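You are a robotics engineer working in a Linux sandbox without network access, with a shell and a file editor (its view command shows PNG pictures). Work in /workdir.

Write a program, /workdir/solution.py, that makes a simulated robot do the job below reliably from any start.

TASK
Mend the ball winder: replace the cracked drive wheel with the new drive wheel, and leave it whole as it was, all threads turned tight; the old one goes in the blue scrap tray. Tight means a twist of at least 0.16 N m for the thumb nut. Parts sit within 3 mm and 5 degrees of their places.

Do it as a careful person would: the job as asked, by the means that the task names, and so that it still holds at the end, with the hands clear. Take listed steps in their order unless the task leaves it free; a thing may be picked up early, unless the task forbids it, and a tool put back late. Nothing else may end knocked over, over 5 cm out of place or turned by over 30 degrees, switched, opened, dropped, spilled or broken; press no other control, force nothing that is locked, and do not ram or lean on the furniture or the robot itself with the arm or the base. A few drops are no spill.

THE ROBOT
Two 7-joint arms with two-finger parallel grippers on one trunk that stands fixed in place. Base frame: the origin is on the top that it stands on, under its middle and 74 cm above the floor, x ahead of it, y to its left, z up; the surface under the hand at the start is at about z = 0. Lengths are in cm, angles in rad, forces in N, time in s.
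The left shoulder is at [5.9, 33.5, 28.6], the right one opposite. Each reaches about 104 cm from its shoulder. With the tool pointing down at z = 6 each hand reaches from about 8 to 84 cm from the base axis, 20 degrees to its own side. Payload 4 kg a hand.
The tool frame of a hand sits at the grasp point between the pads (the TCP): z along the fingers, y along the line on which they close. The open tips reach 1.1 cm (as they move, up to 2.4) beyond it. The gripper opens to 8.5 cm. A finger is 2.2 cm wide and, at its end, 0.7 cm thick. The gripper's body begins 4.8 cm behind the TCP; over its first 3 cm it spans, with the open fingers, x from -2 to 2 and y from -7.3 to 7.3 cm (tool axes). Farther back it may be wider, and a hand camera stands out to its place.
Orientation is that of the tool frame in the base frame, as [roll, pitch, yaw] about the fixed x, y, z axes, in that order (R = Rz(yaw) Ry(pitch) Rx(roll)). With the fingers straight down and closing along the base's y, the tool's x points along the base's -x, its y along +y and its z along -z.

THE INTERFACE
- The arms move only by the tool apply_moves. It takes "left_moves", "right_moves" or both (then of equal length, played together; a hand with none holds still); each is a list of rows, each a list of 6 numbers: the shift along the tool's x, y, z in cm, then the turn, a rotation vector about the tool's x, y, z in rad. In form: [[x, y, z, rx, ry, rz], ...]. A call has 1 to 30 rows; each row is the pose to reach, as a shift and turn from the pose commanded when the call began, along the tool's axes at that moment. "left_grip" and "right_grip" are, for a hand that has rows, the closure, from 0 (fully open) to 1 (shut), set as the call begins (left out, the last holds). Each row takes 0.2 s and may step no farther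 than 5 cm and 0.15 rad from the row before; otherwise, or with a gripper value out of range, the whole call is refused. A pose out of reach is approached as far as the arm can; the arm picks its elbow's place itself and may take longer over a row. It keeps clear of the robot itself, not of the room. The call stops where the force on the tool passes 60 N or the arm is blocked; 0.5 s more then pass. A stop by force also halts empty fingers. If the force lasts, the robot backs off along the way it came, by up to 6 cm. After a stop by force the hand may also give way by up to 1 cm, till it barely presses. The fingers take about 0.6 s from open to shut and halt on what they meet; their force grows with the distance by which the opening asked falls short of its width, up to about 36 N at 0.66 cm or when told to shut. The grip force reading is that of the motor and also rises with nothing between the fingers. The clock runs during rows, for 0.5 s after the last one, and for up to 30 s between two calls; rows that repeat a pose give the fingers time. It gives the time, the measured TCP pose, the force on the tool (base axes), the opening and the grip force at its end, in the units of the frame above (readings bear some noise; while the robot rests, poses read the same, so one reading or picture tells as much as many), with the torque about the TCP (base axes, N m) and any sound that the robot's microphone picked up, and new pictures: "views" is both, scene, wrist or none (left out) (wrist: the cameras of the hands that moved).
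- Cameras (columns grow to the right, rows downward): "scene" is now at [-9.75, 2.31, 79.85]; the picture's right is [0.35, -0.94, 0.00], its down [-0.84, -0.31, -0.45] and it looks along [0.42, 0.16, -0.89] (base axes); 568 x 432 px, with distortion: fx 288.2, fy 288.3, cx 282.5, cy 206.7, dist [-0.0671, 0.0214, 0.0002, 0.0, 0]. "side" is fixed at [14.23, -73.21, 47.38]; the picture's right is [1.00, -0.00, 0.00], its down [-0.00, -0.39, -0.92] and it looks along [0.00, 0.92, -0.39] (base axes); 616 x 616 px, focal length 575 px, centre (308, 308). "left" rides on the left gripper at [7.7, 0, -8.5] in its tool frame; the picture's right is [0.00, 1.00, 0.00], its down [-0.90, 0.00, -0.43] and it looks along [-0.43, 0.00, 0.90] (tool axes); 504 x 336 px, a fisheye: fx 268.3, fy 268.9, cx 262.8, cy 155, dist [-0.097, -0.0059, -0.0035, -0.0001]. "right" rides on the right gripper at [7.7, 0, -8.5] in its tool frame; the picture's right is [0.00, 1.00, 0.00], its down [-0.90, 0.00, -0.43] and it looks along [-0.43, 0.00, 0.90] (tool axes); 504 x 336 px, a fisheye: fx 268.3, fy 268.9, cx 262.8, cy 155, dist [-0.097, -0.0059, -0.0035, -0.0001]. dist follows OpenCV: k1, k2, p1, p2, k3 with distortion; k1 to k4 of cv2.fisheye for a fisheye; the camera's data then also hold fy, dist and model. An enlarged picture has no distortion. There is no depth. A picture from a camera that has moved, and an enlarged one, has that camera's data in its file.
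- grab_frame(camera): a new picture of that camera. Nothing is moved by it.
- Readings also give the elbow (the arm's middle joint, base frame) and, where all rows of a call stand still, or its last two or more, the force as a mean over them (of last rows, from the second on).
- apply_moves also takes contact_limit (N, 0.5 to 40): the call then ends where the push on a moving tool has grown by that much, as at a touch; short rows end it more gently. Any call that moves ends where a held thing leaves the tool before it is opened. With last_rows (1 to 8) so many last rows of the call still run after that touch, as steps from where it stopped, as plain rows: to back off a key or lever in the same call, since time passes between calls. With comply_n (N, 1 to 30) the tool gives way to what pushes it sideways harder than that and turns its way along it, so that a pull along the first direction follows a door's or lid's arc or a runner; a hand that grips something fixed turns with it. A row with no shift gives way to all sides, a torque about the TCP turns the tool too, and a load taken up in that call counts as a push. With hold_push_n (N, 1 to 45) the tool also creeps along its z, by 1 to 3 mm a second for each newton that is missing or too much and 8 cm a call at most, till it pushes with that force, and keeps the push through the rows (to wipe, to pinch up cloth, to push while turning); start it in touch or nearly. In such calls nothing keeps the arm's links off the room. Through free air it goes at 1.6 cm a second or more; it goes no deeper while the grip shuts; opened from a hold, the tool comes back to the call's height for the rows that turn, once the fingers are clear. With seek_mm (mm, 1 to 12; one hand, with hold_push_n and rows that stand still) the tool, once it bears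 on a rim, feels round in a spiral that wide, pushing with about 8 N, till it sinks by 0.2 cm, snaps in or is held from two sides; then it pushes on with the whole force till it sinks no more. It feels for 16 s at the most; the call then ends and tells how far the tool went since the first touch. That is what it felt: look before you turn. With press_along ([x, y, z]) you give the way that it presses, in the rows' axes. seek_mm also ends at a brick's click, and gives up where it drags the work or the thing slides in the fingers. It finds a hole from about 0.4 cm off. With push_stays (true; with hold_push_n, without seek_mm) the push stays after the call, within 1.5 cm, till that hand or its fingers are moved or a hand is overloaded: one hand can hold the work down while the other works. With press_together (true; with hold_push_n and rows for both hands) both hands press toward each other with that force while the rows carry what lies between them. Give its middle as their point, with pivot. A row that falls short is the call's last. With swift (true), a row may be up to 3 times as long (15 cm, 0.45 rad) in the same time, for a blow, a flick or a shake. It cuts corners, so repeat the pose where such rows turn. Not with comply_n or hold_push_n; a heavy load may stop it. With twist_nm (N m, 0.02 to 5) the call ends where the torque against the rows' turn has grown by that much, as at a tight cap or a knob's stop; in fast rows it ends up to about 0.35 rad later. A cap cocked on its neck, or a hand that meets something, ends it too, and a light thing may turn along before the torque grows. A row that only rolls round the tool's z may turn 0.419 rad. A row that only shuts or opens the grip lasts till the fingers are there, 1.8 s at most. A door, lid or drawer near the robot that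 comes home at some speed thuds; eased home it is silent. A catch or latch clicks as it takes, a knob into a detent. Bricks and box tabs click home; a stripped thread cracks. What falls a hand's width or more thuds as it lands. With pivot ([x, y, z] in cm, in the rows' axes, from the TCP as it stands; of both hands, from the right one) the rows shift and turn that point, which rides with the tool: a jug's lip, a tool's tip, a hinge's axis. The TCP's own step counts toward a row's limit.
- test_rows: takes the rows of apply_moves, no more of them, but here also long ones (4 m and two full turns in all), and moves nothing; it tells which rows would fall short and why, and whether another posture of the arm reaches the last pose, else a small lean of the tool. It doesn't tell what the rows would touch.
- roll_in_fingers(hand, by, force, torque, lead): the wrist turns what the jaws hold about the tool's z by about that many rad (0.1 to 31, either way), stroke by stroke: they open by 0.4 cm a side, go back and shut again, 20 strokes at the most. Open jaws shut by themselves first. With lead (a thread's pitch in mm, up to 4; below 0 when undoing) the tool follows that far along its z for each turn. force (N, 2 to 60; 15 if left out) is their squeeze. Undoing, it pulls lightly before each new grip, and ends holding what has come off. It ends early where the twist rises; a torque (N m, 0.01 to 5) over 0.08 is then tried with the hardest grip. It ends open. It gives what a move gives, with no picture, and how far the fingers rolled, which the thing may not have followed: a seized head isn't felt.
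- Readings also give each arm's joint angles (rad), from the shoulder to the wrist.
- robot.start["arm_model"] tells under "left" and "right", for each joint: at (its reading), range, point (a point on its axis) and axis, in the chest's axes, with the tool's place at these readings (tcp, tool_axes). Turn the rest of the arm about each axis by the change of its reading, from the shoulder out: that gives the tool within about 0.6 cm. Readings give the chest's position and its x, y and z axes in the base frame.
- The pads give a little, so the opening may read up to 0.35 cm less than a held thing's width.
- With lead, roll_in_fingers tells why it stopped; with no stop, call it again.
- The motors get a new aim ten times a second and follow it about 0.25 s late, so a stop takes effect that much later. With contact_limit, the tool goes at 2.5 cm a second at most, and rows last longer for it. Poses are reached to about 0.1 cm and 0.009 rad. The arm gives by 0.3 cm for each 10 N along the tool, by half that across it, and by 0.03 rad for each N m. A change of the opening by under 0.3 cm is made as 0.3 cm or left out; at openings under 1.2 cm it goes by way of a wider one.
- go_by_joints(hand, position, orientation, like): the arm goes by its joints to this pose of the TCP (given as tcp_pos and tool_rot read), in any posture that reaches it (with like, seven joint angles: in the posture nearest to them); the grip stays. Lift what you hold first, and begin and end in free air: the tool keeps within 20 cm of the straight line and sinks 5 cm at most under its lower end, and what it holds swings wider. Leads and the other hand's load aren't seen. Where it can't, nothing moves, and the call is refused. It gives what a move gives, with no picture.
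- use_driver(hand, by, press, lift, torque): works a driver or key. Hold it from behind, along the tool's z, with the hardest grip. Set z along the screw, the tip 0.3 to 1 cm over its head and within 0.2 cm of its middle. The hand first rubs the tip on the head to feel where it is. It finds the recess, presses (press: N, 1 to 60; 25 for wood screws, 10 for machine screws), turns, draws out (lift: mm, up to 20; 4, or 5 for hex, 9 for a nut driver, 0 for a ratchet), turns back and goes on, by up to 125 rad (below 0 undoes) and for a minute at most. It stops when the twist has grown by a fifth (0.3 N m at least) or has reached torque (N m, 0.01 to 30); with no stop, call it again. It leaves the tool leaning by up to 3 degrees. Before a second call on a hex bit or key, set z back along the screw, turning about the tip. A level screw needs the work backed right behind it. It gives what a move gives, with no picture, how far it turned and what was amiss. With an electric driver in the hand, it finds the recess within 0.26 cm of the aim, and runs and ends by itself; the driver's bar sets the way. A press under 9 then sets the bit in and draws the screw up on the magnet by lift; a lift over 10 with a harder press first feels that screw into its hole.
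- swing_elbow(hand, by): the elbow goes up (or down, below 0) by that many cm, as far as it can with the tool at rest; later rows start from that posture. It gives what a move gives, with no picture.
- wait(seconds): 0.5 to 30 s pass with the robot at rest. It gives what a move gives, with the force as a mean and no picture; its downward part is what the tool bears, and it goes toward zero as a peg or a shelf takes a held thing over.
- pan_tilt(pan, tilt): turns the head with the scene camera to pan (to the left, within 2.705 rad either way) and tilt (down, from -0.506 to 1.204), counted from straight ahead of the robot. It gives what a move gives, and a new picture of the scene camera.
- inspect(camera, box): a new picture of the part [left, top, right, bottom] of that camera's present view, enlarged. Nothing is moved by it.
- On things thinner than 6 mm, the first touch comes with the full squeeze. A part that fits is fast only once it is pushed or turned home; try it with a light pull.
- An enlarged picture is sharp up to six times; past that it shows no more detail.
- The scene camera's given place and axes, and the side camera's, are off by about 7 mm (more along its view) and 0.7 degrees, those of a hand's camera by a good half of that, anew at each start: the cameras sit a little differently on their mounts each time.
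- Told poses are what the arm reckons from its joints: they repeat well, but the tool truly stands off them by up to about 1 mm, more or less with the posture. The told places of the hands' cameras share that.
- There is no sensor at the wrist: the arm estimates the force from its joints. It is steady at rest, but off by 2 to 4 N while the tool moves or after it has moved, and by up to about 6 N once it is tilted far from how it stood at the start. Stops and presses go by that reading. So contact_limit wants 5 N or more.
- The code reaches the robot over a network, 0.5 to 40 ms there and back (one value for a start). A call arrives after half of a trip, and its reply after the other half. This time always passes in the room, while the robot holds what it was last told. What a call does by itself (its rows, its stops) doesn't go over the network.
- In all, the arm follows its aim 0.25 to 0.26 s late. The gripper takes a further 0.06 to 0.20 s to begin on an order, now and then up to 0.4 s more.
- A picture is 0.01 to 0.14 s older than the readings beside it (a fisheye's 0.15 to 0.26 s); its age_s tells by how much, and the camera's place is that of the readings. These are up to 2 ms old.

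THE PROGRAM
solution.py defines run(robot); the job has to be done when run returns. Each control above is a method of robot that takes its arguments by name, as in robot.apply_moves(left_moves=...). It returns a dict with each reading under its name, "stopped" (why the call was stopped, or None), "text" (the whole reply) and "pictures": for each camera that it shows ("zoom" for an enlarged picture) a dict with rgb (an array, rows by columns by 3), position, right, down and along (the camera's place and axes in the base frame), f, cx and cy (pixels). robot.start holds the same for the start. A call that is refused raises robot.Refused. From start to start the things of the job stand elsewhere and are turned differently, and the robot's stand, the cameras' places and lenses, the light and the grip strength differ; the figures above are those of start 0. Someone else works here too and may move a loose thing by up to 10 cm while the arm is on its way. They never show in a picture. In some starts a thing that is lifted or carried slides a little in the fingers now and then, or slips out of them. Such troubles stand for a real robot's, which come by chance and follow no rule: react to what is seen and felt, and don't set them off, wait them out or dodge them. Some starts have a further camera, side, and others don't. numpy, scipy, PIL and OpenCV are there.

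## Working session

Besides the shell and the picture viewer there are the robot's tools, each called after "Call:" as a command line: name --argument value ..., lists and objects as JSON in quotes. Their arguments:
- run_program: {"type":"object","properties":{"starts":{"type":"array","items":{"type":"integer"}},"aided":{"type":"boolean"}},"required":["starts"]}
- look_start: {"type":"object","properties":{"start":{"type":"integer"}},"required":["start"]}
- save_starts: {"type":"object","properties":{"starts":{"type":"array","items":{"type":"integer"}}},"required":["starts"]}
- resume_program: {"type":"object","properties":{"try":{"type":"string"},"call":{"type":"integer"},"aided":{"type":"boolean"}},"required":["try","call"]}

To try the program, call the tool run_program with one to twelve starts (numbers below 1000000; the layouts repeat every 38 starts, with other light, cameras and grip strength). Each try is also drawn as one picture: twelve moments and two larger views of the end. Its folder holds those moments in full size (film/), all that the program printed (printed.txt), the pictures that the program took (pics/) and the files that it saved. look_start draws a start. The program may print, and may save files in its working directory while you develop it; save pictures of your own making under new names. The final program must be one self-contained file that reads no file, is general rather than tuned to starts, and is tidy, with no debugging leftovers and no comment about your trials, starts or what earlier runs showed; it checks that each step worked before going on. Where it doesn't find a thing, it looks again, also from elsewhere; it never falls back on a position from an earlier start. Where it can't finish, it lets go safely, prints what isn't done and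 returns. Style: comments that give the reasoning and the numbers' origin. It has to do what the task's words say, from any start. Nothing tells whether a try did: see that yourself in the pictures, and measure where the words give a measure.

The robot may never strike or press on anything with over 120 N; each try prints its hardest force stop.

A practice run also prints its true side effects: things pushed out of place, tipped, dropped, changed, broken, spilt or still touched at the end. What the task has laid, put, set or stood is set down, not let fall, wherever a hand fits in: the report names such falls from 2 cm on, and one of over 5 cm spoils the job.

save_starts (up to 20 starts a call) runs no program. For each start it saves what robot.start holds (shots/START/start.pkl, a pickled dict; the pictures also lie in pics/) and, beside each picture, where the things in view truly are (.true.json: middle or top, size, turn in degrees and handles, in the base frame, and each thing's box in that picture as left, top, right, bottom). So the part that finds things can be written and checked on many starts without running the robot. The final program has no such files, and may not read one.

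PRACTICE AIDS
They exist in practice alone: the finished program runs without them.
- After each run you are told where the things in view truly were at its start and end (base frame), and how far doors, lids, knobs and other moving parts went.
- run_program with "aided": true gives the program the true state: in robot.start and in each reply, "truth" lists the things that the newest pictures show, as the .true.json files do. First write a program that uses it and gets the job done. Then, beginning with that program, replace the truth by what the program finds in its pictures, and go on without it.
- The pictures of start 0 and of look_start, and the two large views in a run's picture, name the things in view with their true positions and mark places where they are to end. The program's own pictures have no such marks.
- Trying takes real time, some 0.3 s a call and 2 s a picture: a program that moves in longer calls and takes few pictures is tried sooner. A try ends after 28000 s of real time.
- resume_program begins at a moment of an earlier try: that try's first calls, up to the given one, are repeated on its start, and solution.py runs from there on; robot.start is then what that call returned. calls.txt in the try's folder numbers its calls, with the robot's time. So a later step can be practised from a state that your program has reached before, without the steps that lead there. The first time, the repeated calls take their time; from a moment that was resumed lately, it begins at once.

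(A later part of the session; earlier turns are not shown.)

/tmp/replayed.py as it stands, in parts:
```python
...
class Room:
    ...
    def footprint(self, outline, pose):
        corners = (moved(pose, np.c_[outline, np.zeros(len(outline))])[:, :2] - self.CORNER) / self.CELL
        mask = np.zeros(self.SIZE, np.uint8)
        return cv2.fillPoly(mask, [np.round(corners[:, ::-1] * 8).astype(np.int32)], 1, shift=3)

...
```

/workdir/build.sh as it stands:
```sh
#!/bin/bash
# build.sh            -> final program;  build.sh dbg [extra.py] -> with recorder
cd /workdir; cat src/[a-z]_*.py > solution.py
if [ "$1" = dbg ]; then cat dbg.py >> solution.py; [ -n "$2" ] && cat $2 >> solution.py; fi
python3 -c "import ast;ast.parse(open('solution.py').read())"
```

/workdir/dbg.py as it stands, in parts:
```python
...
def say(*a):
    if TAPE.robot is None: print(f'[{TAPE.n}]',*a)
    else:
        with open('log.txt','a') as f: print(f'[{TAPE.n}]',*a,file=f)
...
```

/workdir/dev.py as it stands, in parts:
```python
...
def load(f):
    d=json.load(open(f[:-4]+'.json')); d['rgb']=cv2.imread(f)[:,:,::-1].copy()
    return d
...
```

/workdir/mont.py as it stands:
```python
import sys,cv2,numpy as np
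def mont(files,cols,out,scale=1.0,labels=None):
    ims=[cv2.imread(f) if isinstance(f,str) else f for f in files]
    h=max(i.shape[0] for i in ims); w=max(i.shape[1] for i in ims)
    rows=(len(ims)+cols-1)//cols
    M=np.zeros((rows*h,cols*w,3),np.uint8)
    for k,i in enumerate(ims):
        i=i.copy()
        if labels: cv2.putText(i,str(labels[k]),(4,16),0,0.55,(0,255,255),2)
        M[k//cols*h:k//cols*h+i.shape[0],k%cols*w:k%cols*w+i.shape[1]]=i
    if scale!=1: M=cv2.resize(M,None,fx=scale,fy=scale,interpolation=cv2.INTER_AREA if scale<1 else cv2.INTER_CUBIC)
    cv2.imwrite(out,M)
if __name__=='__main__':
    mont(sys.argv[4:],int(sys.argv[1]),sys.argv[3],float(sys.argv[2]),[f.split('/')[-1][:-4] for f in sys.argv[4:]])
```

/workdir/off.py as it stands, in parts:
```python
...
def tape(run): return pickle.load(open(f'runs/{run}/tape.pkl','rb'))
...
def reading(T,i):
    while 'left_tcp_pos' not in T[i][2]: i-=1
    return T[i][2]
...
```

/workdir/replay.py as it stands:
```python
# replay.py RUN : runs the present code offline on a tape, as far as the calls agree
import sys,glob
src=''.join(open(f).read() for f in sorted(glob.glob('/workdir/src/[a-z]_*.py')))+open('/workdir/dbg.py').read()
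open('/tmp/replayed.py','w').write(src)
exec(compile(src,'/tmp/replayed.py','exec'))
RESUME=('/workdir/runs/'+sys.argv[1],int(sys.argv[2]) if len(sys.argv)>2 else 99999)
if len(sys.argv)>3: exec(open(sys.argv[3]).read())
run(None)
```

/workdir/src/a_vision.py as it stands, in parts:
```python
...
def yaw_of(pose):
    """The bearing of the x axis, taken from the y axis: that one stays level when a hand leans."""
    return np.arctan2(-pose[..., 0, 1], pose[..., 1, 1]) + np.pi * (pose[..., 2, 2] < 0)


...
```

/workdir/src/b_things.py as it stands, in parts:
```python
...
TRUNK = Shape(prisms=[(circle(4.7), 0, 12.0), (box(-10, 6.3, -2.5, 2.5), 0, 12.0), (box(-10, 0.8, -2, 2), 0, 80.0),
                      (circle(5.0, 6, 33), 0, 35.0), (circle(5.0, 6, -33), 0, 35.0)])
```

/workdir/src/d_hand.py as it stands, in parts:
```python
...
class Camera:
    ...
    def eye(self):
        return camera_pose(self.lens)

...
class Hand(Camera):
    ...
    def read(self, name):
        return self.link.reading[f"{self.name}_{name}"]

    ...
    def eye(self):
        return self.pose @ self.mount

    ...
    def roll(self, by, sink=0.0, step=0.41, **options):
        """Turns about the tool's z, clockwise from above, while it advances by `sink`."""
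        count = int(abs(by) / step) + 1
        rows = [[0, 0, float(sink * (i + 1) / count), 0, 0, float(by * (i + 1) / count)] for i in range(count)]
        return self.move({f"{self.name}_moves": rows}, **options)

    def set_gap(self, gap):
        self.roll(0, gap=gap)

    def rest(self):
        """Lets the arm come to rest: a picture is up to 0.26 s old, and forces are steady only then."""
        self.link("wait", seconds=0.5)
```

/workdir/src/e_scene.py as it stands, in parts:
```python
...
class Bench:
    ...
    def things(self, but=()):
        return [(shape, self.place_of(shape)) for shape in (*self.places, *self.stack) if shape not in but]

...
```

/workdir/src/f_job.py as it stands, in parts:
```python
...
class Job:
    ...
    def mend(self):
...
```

```bash
cd /workdir; cut -c1-200 runs/016_start0/log.txt | sed 's/apply_moves stopped: stopped in //' | awk '/put_on new/{f=1} f'; grep -hE "pull|tight |sought" runs/016_start*/log.txt | cut -c1-200
```

```text
[176] ===== put_on new wheel
[181] CHOSE left new wheel lean -0.11 twist 1.37 0.18 slack 20.8 10.5 (25.53 8.60 2.80 | -39.7 tilt 0.0)
[185] match new wheel (14.33 -16.27 0.00 | 0.6 tilt 0.0) share 0.98 col 1.00 moved 1.59 true (14.30 -16.30 1.4 | 150 0)
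[185] hub_turned (14.33 -16.27 -0.00 | -31.1 tilt 0.0)
[186] CHOSE left new wheel lean -0.11 twist 0.81 0.18 slack 19.2 10.5 (25.53 8.60 2.80 | -39.7 tilt 0.0)
[190] match new wheel (14.37 -16.29 -0.00 | -31.6 tilt 0.0) share 0.95 col 1.00 moved 0.04 true (14.30 -16.30 1.4 | 150 0)
[190] hub_turned (14.37 -16.30 -0.00 | -27.1 tilt 0.0)
[198] gap 1.8
[199] NOTE new wheel (-0.05 0.01 0.00 | 0.0 0.0 0.0) 0.98 (-0.02 0.00 -0.02 | 0.1 0.4 0.0) 0.98
[204] HOLD new wheel (-0.01 0.00 -0.01 | 0.1 0.1 0.0) 0.97 exp (25.56 8.58 10.31 | -39.8 tilt 0.2)  true (25.60 8.60 11.7 | 140 0)
[205] match ball winder (25.57 8.50 0.00 | -40.1 tilt 0.0) share 0.99 col 0.60 moved 0.10 true (25.54 8.47 6.9 | -40 0)
[209]    row 24 (left hand): the force on the tool changed by as much as was asked; the commanded pose now lies on the row's line, as far along as t
[209] on (25.59 8.52 2.79 | -39.7 tilt 0.3) (25.57 8.50 2.80 | -39.9 tilt 0.0) [0.6, -0.9, 1.7]
[213] match ball winder (25.60 8.50 0.00 | -39.9 tilt 0.0) share 0.66 col 0.70 moved 0.03 true (25.54 8.47 6.9 | -40 0)
[213] hub_turned (25.60 8.49 2.80 | -39.0 tilt 0.0)
[213] ===== put_on crank
[214] CHOSE left crank lean -0.11 twist 0.2 0.18 slack 16.1 10.6 (25.60 8.50 4.20 | -39.7 tilt 0.0)
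[218] match crank (34.06 -11.03 0.00 | -45.4 tilt 0.0) share 0.82 col 0.90 moved 0.01 true (34.03 -11.03 2.4 | -45 0)
[226] gap 3.19
[227] NOTE crank (-0.03 0.00 -0.00 | 0.0 -0.0 0.1) 0.66 (-0.04 0.00 -0.05 | 0.1 -0.8 0.0) 0.79
[232] HOLD crank (-0.03 0.00 -0.02 | -0.0 0.2 -0.1) 0.75 exp (25.54 8.51 10.37 | -39.7 tilt 0.3)  true (25.47 8.50 12.8 | -40 0)
[233] match ball winder (25.59 8.52 0.00 | -40.2 tilt 0.0) share 0.65 col 0.65 moved 0.03 true (25.54 8.47 6.9 | -40 0)
[233] hub_turned (25.59 8.52 2.80 | -47.9 tilt 0.0)
[237]    row 16 (left hand): the force on the tool changed by as much as was asked; the commanded pose now lies on the row's line, as far along as t
[237] on (25.62 8.49 5.31 | -47.9 tilt 0.1) (25.59 8.52 4.20 | -47.9 tilt 0.0) [0.5, -2.0, 0.0]
[238]    row 5 (left hand): it sank and bears again, or is held from two sides; the commanded pose is now the measured one
[238] sought (25.49 8.57 4.21 | -47.9 tilt 0.1) [0.8, -0.9, 0.4] .82, -57.2, 60.91]
left joints allow a turn about the tool's z of: [4.363, -4.363]
the left tool went since the first touch: [-0.11, 0.07, -1.11]
chest position: [0.01, 0.0, 28.58]
chest axes: [[1.0, 0.0, 0.0], [0.0, 1.0, 0.0], [0.0, 0.0, 1.0]]
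head pan, tilt: [0.354, 1.101]
stopped in row 5 (left hand): it sank and bears again, or is held from two sides; the commanded pose is now the measured one
[242] match ball winder (25.54 8.52 0.00 | -39.7 tilt 0.0) share 0.57 col 0.75 moved 0.05 true (25.54 8.47 6.9 | -40 0)
[242] ===== put_on collar
[243] CHOSE left collar lean 0.0 twist -0.2 -0.32 slack 16.6 7.5 (25.54 8.52 5.60 | 50.4 tilt 0.0)
[247] match collar (25.54 -4.01 0.00 | 44.5 tilt 0.0) share 0.88 col 1.00 moved 0.02 true (25.50 -4.00 0.5 | 44 0)
[254] gap 2.4
[255] NOTE collar (-0.00 -0.01 -0.00 | -0.0 0.0 -0.0) 0.93 (-0.00 -0.00 -0.01 | -0.7 0.4 0.0) 0.93
[260] HOLD collar (0.00 0.01 -0.01 | 0.1 -0.1 -0.0) 0.95 exp (25.56 8.56 10.33 | 50.4 tilt 0.3)  true (25.60 8.50 10.8 | 43 1)
[261] match ball winder (25.51 8.55 0.00 | -40.2 tilt 0.0) share 0.60 col 0.85 moved 0.05 true (25.54 8.47 6.9 | -40 0)
[265] on (25.59 8.49 5.57 | 50.3 tilt 0.3) (25.51 8.55 5.60 | 50.0 tilt 0.0) [1.2, -1.8, 2.3]
[269] match ball winder (25.52 8.53 0.00 | -40.1 tilt 0.0) share 0.58 col 0.86 moved 0.03 true (25.54 8.47 6.9 | -40 0)
[269] crank (25.49 8.59 4.20 | -48.1 tilt 0.0) 0.52 0.0  true (25.53 8.67 6.6 | -48 0)
[269] ===== put_on thumb nut
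[270] CHOSE left thumb nut lean -0.0 twist 0.24 -0.58 slack 11.7 8.1 (25.52 8.53 7.30 | -24.9 tilt 0.0)
[274] match thumb nut (17.55 -2.05 0.00 | 0.5 tilt 0.0) share 0.92 col 1.00 moved 0.03 true (17.50 -2.00 0.7 | -38 0)
[282] gap 2.79
[283] NOTE thumb nut (0.01 -0.01 -0.00 | -0.0 -0.0 0.0) 0.85 (-0.07 0.13 -0.17 | 0.3 0.1 0.0) 0.94
[288] HOLD thumb nut (-0.02 0.03 -0.03 | 0.2 0.0 0.0) 0.96 exp (25.50 8.61 10.39 | 20.2 tilt 0.3)  true (25.50 8.60 11.1 | -19 0)
[289] match ball winder (25.56 8.55 0.00 | -39.6 tilt 0.0) share 0.58 col 0.49 moved 0.04 true (25.54 8.47 6.9 | -40 0)
[289] crank (25.54 8.60 4.20 | -47.9 tilt 0.0) 0.54 0.0  true (25.53 8.67 6.6 | -48 0)
[293]    row 7 (left hand): the force on the tool changed by as much as was asked; the commanded pose now lies on the row's line, as far along as th
[293] on (25.60 8.55 7.30 | 20.7 tilt 0.2) (25.56 8.55 7.30 | 20.6 tilt 0.0) [1.2, -1.1, 0.3]
[297] match ball winder (25.62 8.58 0.00 | -39.8 tilt 0.0) share 0.67 col 0.82 moved 0.06 true (25.64 8.47 6.9 | -40 0)
[297] crank (25.58 8.62 4.20 | -47.8 tilt 0.0) 0.64 0.0  true (25.53 8.67 6.6 | -48 0)
[297] nut (25.60 8.57 7.18 | -39.8 tilt 0.0) 0.81  true (25.60 8.60 8.0 | -18 0)
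[297] ===== tighten thumb nut
[298] CHOSE left thumb nut lean -0.0 twist -0.06 -0.06 slack 8.1 8.1 (25.62 8.58 7.18 | -39.8 tilt 0.0)
[302] match ball winder (25.56 8.58 0.00 | -39.7 tilt 0.0) share 0.63 col 0.76 moved 0.06 true (25.64 8.47 6.9 | -40 0)
[302] crank (25.54 8.64 4.20 | -48.1 tilt 0.0) 0.65 0.0  true (25.53 8.67 6.6 | -48 0)
[302] nut (25.56 8.58 7.19 | -39.7 tilt 0.0) 0.64  true (25.60 8.60 8.0 | -18 0)
[310] gap 2.97
[314]    row 9 (left hand): the torque grew by the amount asked; the commanded pose is now the measured one
[314] stroke 2.97 [0.6, 0.2, -0.1] [0.07, 0.11, -0.12] [25.52, 8.52, 9.71] -1.21
[318] tight 0.03
[322] stroke 2.75 [0.3, 2.0, 1.4] [0.34, -0.03, 0.03] [25.62, 8.55, 9.64] -2.2
[326] stroke 2.97 [0.4, 1.1, -1.7] [0.52, 0.09, -0.07] [25.62, 8.54, 9.54] -2.2
[330]    row 2 (left hand): the torque grew by the amount asked; the commanded pose is now the measured one
[330] stroke 2.75 [0.3, -1.5, -0.9] [0.37, 0.06, 0.05] [25.54, 8.52, 9.52] 1.81
[334] tight 0.020000000000000004
[338] stroke 2.99 [0.5, -1.4, 0.4] [0.48, 0.05, -0.14] [25.58, 8.55, 9.44] -2.2
[342] stroke 2.75 [-1.1, 1.1, -0.5] [0.04, 0.01, -0.12] [25.61, 8.55, 9.33] -2.21
[346] stroke 2.97 [2.9, 2.2, -0.7] [0.32, 0.0, -0.07] [25.62, 8.54, 9.23] -2.2
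[350] stroke 2.75 [1.0, -2.7, 2.7] [0.56, 0.36, -0.07] [25.55, 8.55, 9.16] -2.2
[354] stroke 2.97 [3.3, 0.7, -1.1] [0.29, 0.08, -0.12] [25.59, 8.55, 9.06] -2.2
[358]    row 24 (left hand): the torque grew by the amount asked; the commanded pose is now the measured one
[358] stroke 2.75 [1.2, -0.5, -0.7] [0.24, 0.12, -0.17] [25.58, 8.53, 9.01] -1.18
[362] tight 0.38
[366] match ball winder (25.56 8.55 0.00 | -39.6 tilt 0.0) share 0.62 col 0.79 moved 0.03 true (25.64 8.47 6.9 | -40 0)
[366] crank (25.54 8.60 4.20 | -48.0 tilt 0.0) 0.77 0.0  true (25.53 8.67 6.6 | -48 0)
[366] nut (25.58 8.54 6.50 | -39.6 tilt 0.0) 0.72  true (25.60 8.50 7.2 | -9 0)
[79] pull 0.0 [25.53, 8.62, 10.32]
[238] sought (25.49 8.57 4.21 | -47.9 tilt 0.1) [0.8, -0.9, 0.4] .82, -57.2, 60.91]
[318] tight 0.03
[334] tight 0.020000000000000004
[362] tight 0.38
[75] pull -0.5 [15.1, -1.89, 10.4]
[260] sought (14.95 -1.93 5.59 | -138.3 tilt 0.5) [2.9, 0.4, 1.4] 08, -33.59, 70.7]
[289] sought (15.14 -1.87 7.31 | -93.0 tilt 0.4) [2.1, 0.7, 0.7] : [6.11, -33.6, 70.7]
[326] tight 0.04999999999999999
[334] tight 0.03
[354] tight 0.03999999999999998
[366] tight -0.03
[374] tight 0.24
[78] pull -0.8 [18.2, -21.84, 10.51]
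[80] pull 2.3 [27.29, 3.89, 10.41]
[213] sought (27.23 3.85 2.79 | -9.7 tilt 0.2) [0.3, -0.7, 0.4] .9, -34.1, 70.61]
[241] sought (27.29 3.89 4.17 | -107.2 tilt 0.1) [0.2, 0.5, 0.2] 5.9, -34.1, 70.61]
[296] sought (27.07 3.70 7.18 | -10.5 tilt 0.2) [4.1, 2.7, 4.8] ap: 2.76
[321] tight 0.010000000000000002
[345] tight 0.0
[353] tight -0.12000000000000001
[361] tight 0.05
[369] tight -0.06999999999999999
[385] tight 0.31
[74] pull 3.7 [13.14, 10.33, 10.42]
[209] sought (13.19 10.32 2.86 | -7.1 tilt 0.1) [-2.4, 0.3, 1.1] -10.11, 60.12]
[236] sought (13.34 10.46 4.23 | 74.1 tilt 0.3) [-1.3, -0.3, 2.0] -8.31, 58.51]
[265] sought (13.24 10.45 5.55 | 82.3 tilt 1.1) [0.3, 0.8, 0.4] 10.31, 61.49]
[338] tight 0.02
[354] tight -0.020000000000000004
[366] tight 0.75
[81] pull 0.0 [12.74, -11.58, 10.48]
[237] sought (12.59 -11.64 4.18 | -97.3 tilt 0.2) [0.6, 0.7, -0.2] .91, -33.7, 70.7]
[265] sought (12.74 -11.52 5.60 | 117.4 tilt 0.6) [0.1, -1.8, 0.7] [5.91, -33.7, 70.7]
[330] tight 0.04000000000000001
[354] tight 0.23
```

View /workdir/runs/016_start0/film.png

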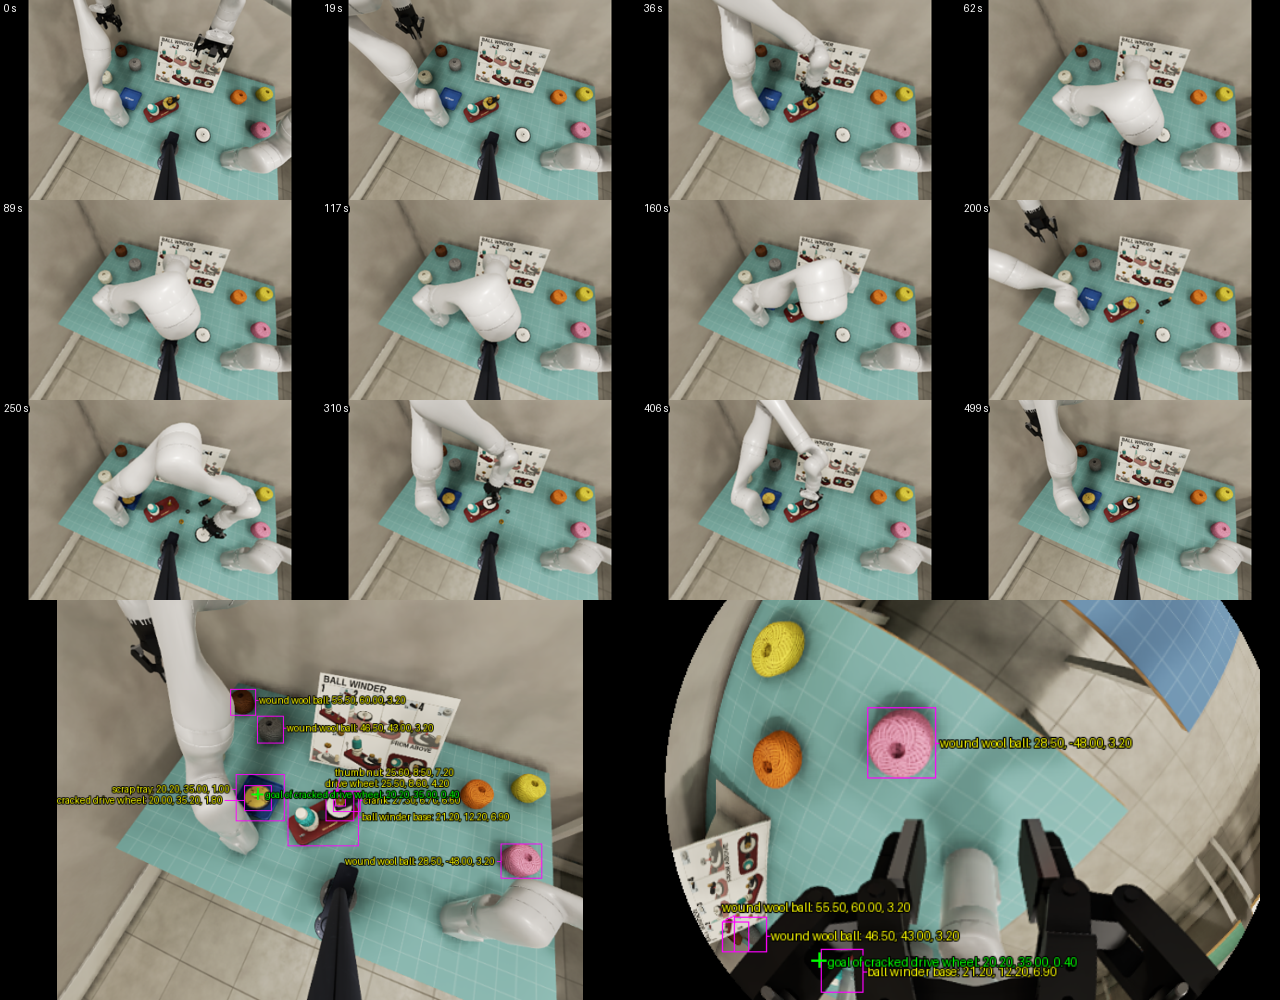

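```bash
cd /workdir; for s in 0 1 3 5 6; do echo start $s; grep -hE "\] on |since the first" runs/016_start$s/log.txt | cut -c1-150; done; cat > snd.py <<'E'
import pickle,sys,glob
for f in sorted(glob.glob(f'runs/{sys.argv[1]}*/tape.pkl')):
    T=pickle.load(open(f,'rb')); keys=set()
    for i,(n,k,r,_) in enumerate(T):
        keys|=set(r)
        for l in r['text'].split('\n'):
            if any(w in l.lower() for w in('sound','thud','click','crack ','heard','micro')) and not l.startswith('truth'): print(f,i,n,l[:150])
if len(sys.argv)>2: print(keys)
E
python3 snd.py 016 k; grep -hE "stroke |tight |row " runs/016_start5/log.txt | tail -22 | cut -c1-120
```

```text
start 0
[209] on (25.59 8.52 2.79 | -39.7 tilt 0.3) (25.57 8.50 2.80 | -39.9 tilt 0.0) [0.6, -0.9, 1.7]
[237] on (25.62 8.49 5.31 | -47.9 tilt 0.1) (25.59 8.52 4.20 | -47.9 tilt 0.0) [0.5, -2.0, 0.0]
the left tool went since the first touch: [-0.11, 0.07, -1.11]
[265] on (25.59 8.49 5.57 | 50.3 tilt 0.3) (25.51 8.55 5.60 | 50.0 tilt 0.0) [1.2, -1.8, 2.3]
[293] on (25.60 8.55 7.30 | 20.7 tilt 0.2) (25.56 8.55 7.30 | 20.6 tilt 0.0) [1.2, -1.1, 0.3]
start 1
[203] on (15.01 -1.84 2.84 | -48.2 tilt 0.5) (14.98 -1.88 2.80 | -48.1 tilt 0.0) [4.0, 0.2, 2.2]
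[231] on (14.98 -1.88 4.24 | -145.0 tilt 0.3) (14.99 -1.87 4.20 | -145.1 tilt 0.0) [1.8, 1.2, 3.2]
[259] on (14.96 -1.84 6.52 | -138.3 tilt 0.1) (14.99 -1.88 5.60 | -138.5 tilt 0.0) [1.6, -0.1, 1.5]
the left tool went since the first touch: [-0.02, -0.09, -0.89]
[288] on (14.94 -1.81 8.22 | -93.0 tilt 0.2) (15.08 -1.89 7.30 | -93.1 tilt 0.0) [2.7, 0.0, 0.6]
the left tool went since the first touch: [0.2, -0.01, -0.9]
start 3
[212] on (27.30 3.72 5.06 | -9.7 tilt 0.3) (27.23 3.75 2.80 | -9.5 tilt 0.0) [0.4, 1.1, 1.5]
the left tool went since the first touch: [-0.02, 0.12, -2.3]
[240] on (27.20 3.80 5.29 | -107.3 tilt 0.3) (27.23 3.80 4.20 | -107.5 tilt 0.0) [0.6, 0.9, 0.8]
the left tool went since the first touch: [0.07, 0.08, -1.09]
[264] on (27.24 3.79 5.60 | -24.1 tilt 0.2) (27.28 3.85 5.60 | -24.5 tilt 0.0) [-0.8, 0.0, 1.8]
[295] on (27.34 3.80 8.12 | -9.9 tilt 0.2) (27.31 3.80 7.30 | -9.4 tilt 0.0) [-0.6, -0.8, 0.7]
the right tool went since the first touch: [-0.24, -0.06, -0.09]
start 5
[208] on (13.16 10.31 5.14 | -7.2 tilt 0.0) (13.17 10.34 2.80 | -6.8 tilt 0.0) [-2.0, 0.1, -0.1]
the right tool went since the first touch: [0.02, 0.01, -2.3]
[235] on (13.17 10.38 5.36 | 73.5 tilt 0.2) (13.18 10.30 4.20 | 73.2 tilt 0.0) [-1.7, -0.7, 1.4]
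the right tool went since the first touch: [0.16, 0.14, -1.13]
[264] on (13.25 10.40 6.45 | 82.3 tilt 0.0) (13.25 10.35 5.60 | 82.5 tilt 0.0) [-2.2, 1.5, -0.4]
the right tool went since the first touch: [0.02, 0.06, -0.07]
[293] on (13.23 10.39 7.29 | -142.1 tilt 0.2) (13.21 10.38 7.30 | -142.2 tilt 0.0) [-1.5, 1.0, 0.6]
start 6
[207] on (12.69 -11.65 2.79 | -1.9 tilt 0.0) (12.65 -11.63 2.80 | -2.1 tilt 0.0) [1.4, -0.2, 1.8]
[236] on (12.66 -11.61 5.27 | -97.3 tilt 0.1) (12.66 -11.59 4.20 | -97.4 tilt 0.0) [2.0, -0.2, 0.2]
the left tool went since the first touch: [-0.08, -0.05, -1.07]
[264] on (12.66 -11.59 6.49 | 117.5 tilt 0.1) (12.62 -11.55 5.60 | 117.5 tilt 0.0) [1.0, -0.7, -0.2]
the left tool went since the first touch: [0.12, 0.11, -0.9]
[293] on (12.69 -11.59 7.26 | -1.9 tilt 0.3) (12.65 -11.58 7.30 | -2.3 tilt 0.0) [1.8, 2.5, 1.4]
{'left_force', '1.05 times; it has an f, cx and cy of its own', 'right_joint angles', '3.70 times; it has an f, cx and cy of its own', '1.37 times; it has an f, cx and cy of its own', 'left_mean force', 'chest position', 'time', '3.84 times; it has an f, cx and cy of its own', 'left_tcp_pos', 'left_finger_force', '3.71 times; it has an f, cx and cy of its own', '3.74 times; it has an f, cx and cy of its own', '1.06 times; it has an f, cx and cy of its own', '1.17 times; it has an f, cx and cy of its own', 'stopped in row 17 (left hand)', 'left_tool_rot', 'right_mean force', 'right_ft_torque', 'truth', '1.08 times; it has an f, cx and cy of its own', '1.93 times; it has an f, cx and cy of its own', '0.98 times; it has an f, cx and cy of its own', 'every row is in reach', 'stopped in row 5 (left hand)', 'right_force', '5.11 times; it has an f, cx and cy of its own', '1.40 times; it has an f, cx and cy of its own', 'arm_model', '2.76 times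; it has an f, cx and cy of its own', 'stopped in row 12 (left hand)', '1.23 times; it has an f, cx and cy of its own', '3.31 times; it has an f, cx and cy of its own', 'stopped in row 14 (left hand)', '1.09 times; it has an f, cx and cy of its own', 'head pan, tilt', '5.86 times; it has an f, cx and cy of its own', 'right_tool_rot', 'the left tool went since the first touch', '1.00 times; it has an f, cx and cy of its own', 'left_elbow', '3.30 times; it has an f, cx and cy of its own', 'right_elbow', '1.84 times; it has an f, cx and cy of its own', '1.04 times; it has an f, cx and cy of its own', 'text', '1.27 times; it has an f, cx and cy of its own', '1.33 times; it has an f, cx and cy of its own', 'left_finger_gap', '1.63 times; it has an f, cx and cy of its own', '1.65 times; it has an f, cx and cy of its own', '1.34 times; it has an f, cx and cy of its own', '1.57 times; it has an f, cx and cy of its own', '3.76 times; it has an f, cx and cy of its own', "right joints allow a turn about the tool's z of", '4.23 times; it has an f, cx and cy of its own', 'pictures', '1.70 times; it has an f, cx and cy of its own', 'stopped in row 9 (left hand)', 'stopped in row 25 (left hand)', 'right_finger_gap', 'left_joint angles', 'right_tcp_pos', 'stopped', 'chest axes', '1.69 times; it has an f, cx and cy of its own', '0.81 times; it has an f, cx and cy of its own', '2.23 times; it has an f, cx and cy of its own', 'left_ft_torque', '3.85 times; it has an f, cx and cy of its own', "left joints allow a turn about the tool's z of", '5.05 times; it has an f, cx and cy of its own', 'right_finger_force', '5.79 times; it has an f, cx and cy of its own', 'taken'}
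stopped in row 5 (right hand): it sank and bears again, or is held from two sides; the commanded pose is now the measure
[264]    apply_moves stopped: stopped in row 12 (right hand): the force on the tool changed by as much as was asked; the
[265]    apply_moves stopped: stopped in row 5 (right hand): it sank and bears again, or is held from two sides; the com
stopped in row 5 (right hand): it sank and bears again, or is held from two sides; the commanded pose is now the measure
[293]    apply_moves stopped: stopped in row 6 (right hand): the force on the tool changed by as much as was asked; the 
[314] stroke 2.76 [-0.1, -6.5, -1.1] [-0.13, -0.06, -0.09] [13.21, 10.32, 9.68] -2.2
[318] stroke 2.97 [-2.4, -5.2, 2.4] [-0.14, -0.14, -0.02] [13.28, 10.3, 9.7] -2.2
[322] stroke 2.76 [0.6, -2.6, 0.8] [-0.33, -0.07, 0.01] [13.28, 10.3, 9.5] -2.19
[326] stroke 3.01 [0.6, -1.9, 0.8] [-0.32, 0.01, 0.08] [13.26, 10.29, 9.44] -2.21
[330] stroke 2.76 [-2.0, -2.7, -0.8] [-0.05, -0.23, 0.09] [13.21, 10.38, 9.35] -2.2
[334]    apply_moves stopped: stopped in row 3 (right hand): the torque grew by the amount asked; the commanded pose is 
[334] stroke 2.97 [0.0, 0.7, 2.0] [-0.12, -0.05, -0.26] [13.25, 10.37, 9.36] 1.89
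[338] tight 0.02
[342] stroke 2.76 [-0.5, -1.7, 2.2] [0.06, -0.12, -0.05] [13.27, 10.31, 9.23] -2.2
[346] stroke 2.97 [-0.5, -0.9, 3.0] [-0.14, -0.06, 0.05] [13.29, 10.33, 9.26] -2.2
[350]    apply_moves stopped: stopped in row 3 (right hand): the torque grew by the amount asked; the commanded pose is 
[350] stroke 2.76 [0.2, -1.2, -0.1] [0.02, 0.25, 0.05] [13.28, 10.35, 9.12] 2.03
[354] tight -0.020000000000000004
[358] stroke 2.76 [-2.7, 2.8, -1.6] [-0.13, -0.08, -0.15] [13.21, 10.45, 9.03] -2.2
[362]    apply_moves stopped: stopped in row 18 (right hand): the torque grew by the amount asked; the commanded pose is
[362] stroke 2.97 [-0.3, -0.5, 2.2] [0.06, -0.01, -0.04] [13.28, 10.4, 9.04] -0.25
[366] tight 0.75
```

```bash
cd /workdir; cat > x_nut.py <<'E'
RESUME=()
def MAIN(robot):
    r=robot.start
    S=pickle.load(open('/workdir/runs/016_start0/tape.pkl','rb'))[0][2]
    robot.start=dict(r,pictures={k:dict(v,rgb=cv2.imdecode(v['rgb'],1)) for k,v in S['pictures'].items()})
    j=Job(robot); h=j.hands[0]
    def tr(tag):
        t=robot.grab_frame(camera='left')['truth']
        say(tag,round(np.degrees(yaw_of(h.pose)),1),h.read('force'),h.read('ft_torque'),h.gap,[(x['name'][:5],x['yaw']) for x in t if x['name'] in('thumb nut','ball winder base','crank','collar')],[l for l in h.link.reading['text'].split('\n') if 'ound' in l])
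    h.roll(2.7,0.05,0.15); h.rest(); tr('start')
    for i in range(26):
        h.roll(0.05); h.rest(); tr('step')
        if i%4==3: h.set_gap(4); h.rest(); tr('   open'); h.set_gap(0); h.rest(); tr('   shut')
E
./build.sh dbg x_nut.py
```

```text
(no output)
```

Call:
resume_program --try "016_start0" --call 357 --aided true

```text
start 0: the program ran to its end; ended at 555 s after 117 calls; force stops 0; side effects: ball winder nut is still touched; picture: runs/017_start0/film.png
truly, at the start (base frame, cm): ball winder base middle [21.0, 12.3, 6.9], turned -40.0 degrees; drive wheel middle [14.3, -16.3, 1.4], turned 150.0 degrees; crank middle [27.4, 6.8, 6.6], turned -40.0 degrees; collar middle [25.4, 8.5, 6.1], turned -40.0 degrees; thumb nut middle [25.4, 8.5, 7.2], turned -40.0 degrees; cracked drive wheel middle [25.4, 8.5, 4.2], turned -40.0 degrees; blue scrap tray top [20.2, 35.0, 0.4], turned -90.0 degrees; wound wool ball middle [55.5, 60.0, 3.2], turned 10.0 degrees; wound wool ball middle [46.5, 43.0, 3.2], turned -40.0 degrees; wound wool ball middle [28.5, 58.0, 3.2], turned -90.0 degrees; leaflet middle [52.1, 5.0, 13.3], turned -84.0 degrees
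truly, at the end (base frame, cm): ball winder base middle [21.2, 12.2, 6.9], turned -40.0 degrees; drive wheel middle [25.5, 8.6, 4.2], turned 132.0 degrees; crank middle [27.3, 6.7, 6.6], turned -48.0 degrees; collar middle [25.6, 8.5, 6.1], turned 43.0 degrees; thumb nut middle [25.6, 8.5, 7.2], turned -19.0 degrees; cracked drive wheel middle [20.0, 35.2, 1.8], turned -75.0 degrees; blue scrap tray top [20.2, 35.0, 0.4], turned -90.0 degrees; leaflet middle [52.1, 5.0, 13.3], turned -84.0 degrees; scrap tray middle [20.2, 35.0, 1.0], turned -90.0 degrees; wound wool ball middle [28.5, -48.0, 3.2], turned 60.0 degrees; wound wool ball middle [46.5, 43.0, 3.2], turned -40.0 degrees
calls 117 sim 554.9 real 168
```

```bash
cd /workdir; cat $(ls -d runs/* | tail -1)/log.txt | cut -c1-200
```

```text
[3] start 280.5 [2.3, 1.2, 0.3] [-0.06, 0.34, -0.16] 2.88 [('ball ', -40.0), ('crank', -48.0), ('colla', 43.0), ('thumb', 24.0)] []
[6] step 277.7 [-1.0, -0.9, -0.7] [0.16, -0.05, 0.06] 2.88 [('ball ', -40.0), ('crank', -48.0), ('colla', 43.0), ('thumb', 22.0)] []
[9] step 275.0 [-0.1, 0.3, -1.3] [-0.01, -0.04, 0.08] 2.88 [('ball ', -40.0), ('crank', -48.0), ('colla', 43.0), ('thumb', 19.0)] []
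[12] step 272.3 [1.1, 0.7, 0.9] [0.08, 0.18, -0.03] 2.88 [('ball ', -40.0), ('crank', -48.0), ('colla', 43.0), ('thumb', 16.0)] []
[15] step 269.5 [-0.6, -2.4, -1.1] [0.48, -0.11, 0.01] 2.88 [('ball ', -40.0), ('crank', -48.0), ('colla', 43.0), ('thumb', 14.0)] []
[18]    open 269.5 [-0.9, -2.6, -1.2] [0.5, -0.16, 0.01] 3.96 [('ball ', -40.0), ('crank', -48.0), ('colla', 43.0), ('thumb', 14.0)] []
[21]    shut 269.4 [-1.0, -2.5, -0.9] [0.49, -0.17, -0.01] 2.88 [('ball ', -40.0), ('crank', -48.0), ('colla', 43.0), ('thumb', 14.0)] []
[24] step 266.3 [0.9, -0.6, 0.5] [0.09, 0.11, -0.01] 2.88 [('ball ', -40.0), ('crank', -48.0), ('colla', 43.0), ('thumb', 10.0)] []
[27] step 263.6 [0.8, -0.8, -0.5] [0.27, 0.05, -0.15] 2.88 [('ball ', -40.0), ('crank', -48.0), ('colla', 43.0), ('thumb', 8.0)] []
[30] step 260.8 [0.8, 0.8, -0.4] [-0.18, 0.18, -0.11] 2.75 [('ball ', -40.0), ('crank', -48.0), ('colla', 43.0), ('thumb', 12.0)] []
[33] step 257.7 [2.1, -0.7, 0.1] [0.12, 0.35, -0.01] 2.75 [('ball ', -40.0), ('crank', -48.0), ('colla', 43.0), ('thumb', 9.0)] []
[36]    open 257.7 [2.3, -0.8, -0.1] [0.12, 0.37, -0.02] 3.96 [('ball ', -40.0), ('crank', -48.0), ('colla', 43.0), ('thumb', 9.0)] []
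[39]    shut 257.7 [2.2, -0.8, 0.3] [0.12, 0.37, -0.04] 2.75 [('ball ', -40.0), ('crank', -48.0), ('colla', 43.0), ('thumb', 9.0)] []
[42] step 255.2 [0.0, -0.2, -0.1] [0.22, 0.01, -0.07] 2.75 [('ball ', -40.0), ('crank', -48.0), ('colla', 43.0), ('thumb', 7.0)] []
[45] step 252.1 [-0.3, 0.4, 0.4] [-0.03, -0.1, -0.05] 2.75 [('ball ', -40.0), ('crank', -48.0), ('colla', 43.0), ('thumb', 4.0)] []
[48] step 249.4 [0.5, -2.4, -0.4] [0.39, 0.25, 0.07] 2.75 [('ball ', -40.0), ('crank', -48.0), ('colla', 43.0), ('thumb', 1.0)] []
[51] step 246.5 [0.9, -0.5, -0.4] [0.25, 0.0, 0.11] 2.75 [('ball ', -40.0), ('crank', -48.0), ('colla', 43.0), ('thumb', -2.0)] []
[54]    open 246.5 [1.4, -0.7, -0.4] [0.16, 0.18, 0.02] 3.96 [('ball ', -40.0), ('crank', -48.0), ('colla', 43.0), ('thumb', -2.0)] []
[57]    shut 246.4 [1.3, -0.6, -0.3] [0.16, 0.18, 0.0] 2.75 [('ball ', -40.0), ('crank', -48.0), ('colla', 43.0), ('thumb', -2.0)] []
[60] step 243.6 [-0.4, -1.6, -0.2] [0.35, -0.08, 0.11] 2.75 [('ball ', -40.0), ('crank', -48.0), ('colla', 43.0), ('thumb', -4.0)] []
[63] step 240.8 [0.9, -3.0, -0.6] [0.48, 0.18, 0.24] 2.75 [('ball ', -40.0), ('crank', -48.0), ('colla', 43.0), ('thumb', -7.0)] []
[66] step 238.2 [1.0, -1.1, -0.4] [0.21, 0.17, 0.19] 2.75 [('ball ', -40.0), ('crank', -48.0), ('colla', 43.0), ('thumb', -10.0)] []
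[69] step 235.3 [1.1, -0.6, -0.2] [0.07, 0.31, 0.17] 2.75 [('ball ', -40.0), ('crank', -48.0), ('colla', 43.0), ('thumb', -12.0)] []
[72]    open 234.8 [0.9, 0.2, -0.8] [0.04, 0.29, -0.16] 4.07 [('ball ', -40.0), ('crank', -48.0), ('colla', 43.0), ('thumb', -12.0)] []
[75]    shut 234.8 [1.0, 0.3, -0.6] [0.04, 0.29, -0.15] 2.75 [('ball ', -40.0), ('crank', -48.0), ('colla', 43.0), ('thumb', -12.0)] []
[78] step 232.4 [1.0, -2.0, 1.0] [0.29, 0.24, 0.25] 2.75 [('ball ', -40.0), ('crank', -48.0), ('colla', 43.0), ('thumb', -15.0)] []
[81] step 229.6 [0.6, -1.3, 0.5] [0.28, 0.14, 0.26] 2.75 [('ball ', -40.0), ('crank', -48.0), ('colla', 43.0), ('thumb', -18.0)] []
[84] step 227.1 [0.4, -0.8, 0.3] [0.08, -0.06, 0.44] 2.75 [('ball ', -40.0), ('crank', -48.0), ('colla', 43.0), ('thumb', -19.0)] []
[87] step 224.8 [4.2, -0.1, 1.4] [0.07, 0.2, 0.61] 2.84 [('ball ', -40.0), ('crank', -48.0), ('colla', 43.0), ('thumb', -19.0)] []
[90]    open 223.3 [0.7, -0.6, 0.0] [0.21, 0.01, -0.14] 4.0 [('ball ', -40.0), ('crank', -48.0), ('colla', 43.0), ('thumb', -19.0)] []
[93]    shut 223.4 [0.5, -0.8, 0.2] [0.22, 0.01, -0.07] 2.84 [('ball ', -40.0), ('crank', -48.0), ('colla', 43.0), ('thumb', -19.0)] []
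[96] step 221.7 [0.0, 0.3, 0.8] [-0.02, -0.08, 0.45] 2.88 [('ball ', -40.0), ('crank', -48.0), ('colla', 43.0), ('thumb', -19.0)] []
[99] step 218.6 [1.4, 1.0, -0.8] [-0.03, 0.17, 0.58] 2.93 [('ball ', -40.0), ('crank', -48.0), ('colla', 43.0), ('thumb', -19.0)] []
[102] step 215.5 [-0.7, -1.3, -0.9] [0.13, -0.02, 0.25] 2.97 [('ball ', -40.0), ('crank', -48.0), ('colla', 43.0), ('thumb', -19.0)] []
[105] step 212.9 [1.2, -0.4, -0.2] [0.0, 0.14, 0.14] 2.97 [('ball ', -40.0), ('crank', -48.0), ('colla', 43.0), ('thumb', -19.0)] []
[108]    open 211.9 [0.5, 1.1, -1.3] [-0.2, 0.14, -0.05] 4.05 [('ball ', -40.0), ('crank', -48.0), ('colla', 43.0), ('thumb', -19.0)] []
[111]    shut 211.9 [0.4, 1.1, -1.0] [-0.19, 0.15, -0.03] 2.97 [('ball ', -40.0), ('crank', -48.0), ('colla', 43.0), ('thumb', -19.0)] []
[114] step 210.0 [2.2, 0.0, -0.8] [0.17, 0.2, 0.26] 2.97 [('ball ', -40.0), ('crank', -48.0), ('colla', 43.0), ('thumb', -19.0)] []
[117] step 207.0 [0.6, -1.6, -0.5] [0.34, 0.19, 0.1] 2.99 [('ball ', -40.0), ('crank', -48.0), ('colla', 43.0), ('thumb', -19.0)] []
```

```bash
cd /workdir; cat > x_map.py <<'E'
from mont import mont
def mapim(b):
    h=cv2.dilate(b.room.height,np.ones((5,5),np.uint8))
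    im=cv2.cvtColor((255-h*8).astype(np.uint8),cv2.COLOR_GRAY2BGR)
    for s,p in [(TRUNK,np.eye(4))]+b.things():
        for o,_,_ in s.prisms: im[b.room.footprint(o,p)>0]=(0,0,255)
    return cv2.resize(im[::-1,::-1],None,fx=2,fy=2,interpolation=0)
def MAIN(robot):
    j=Job(robot)
    try: j.mend()
    finally: cv2.imwrite('/tmp/map_%s.png'%RESUME[0].split('start')[1],mapim(j.bench))
E
for s in 2 0 5 6; do python3 replay.py 016_start$s 125 x_map.py >/dev/null & done; wait; python3 mont.py 2 1 v/a.png /tmp/map_{2,0,5,6}.png
```

```text
(no output)
```

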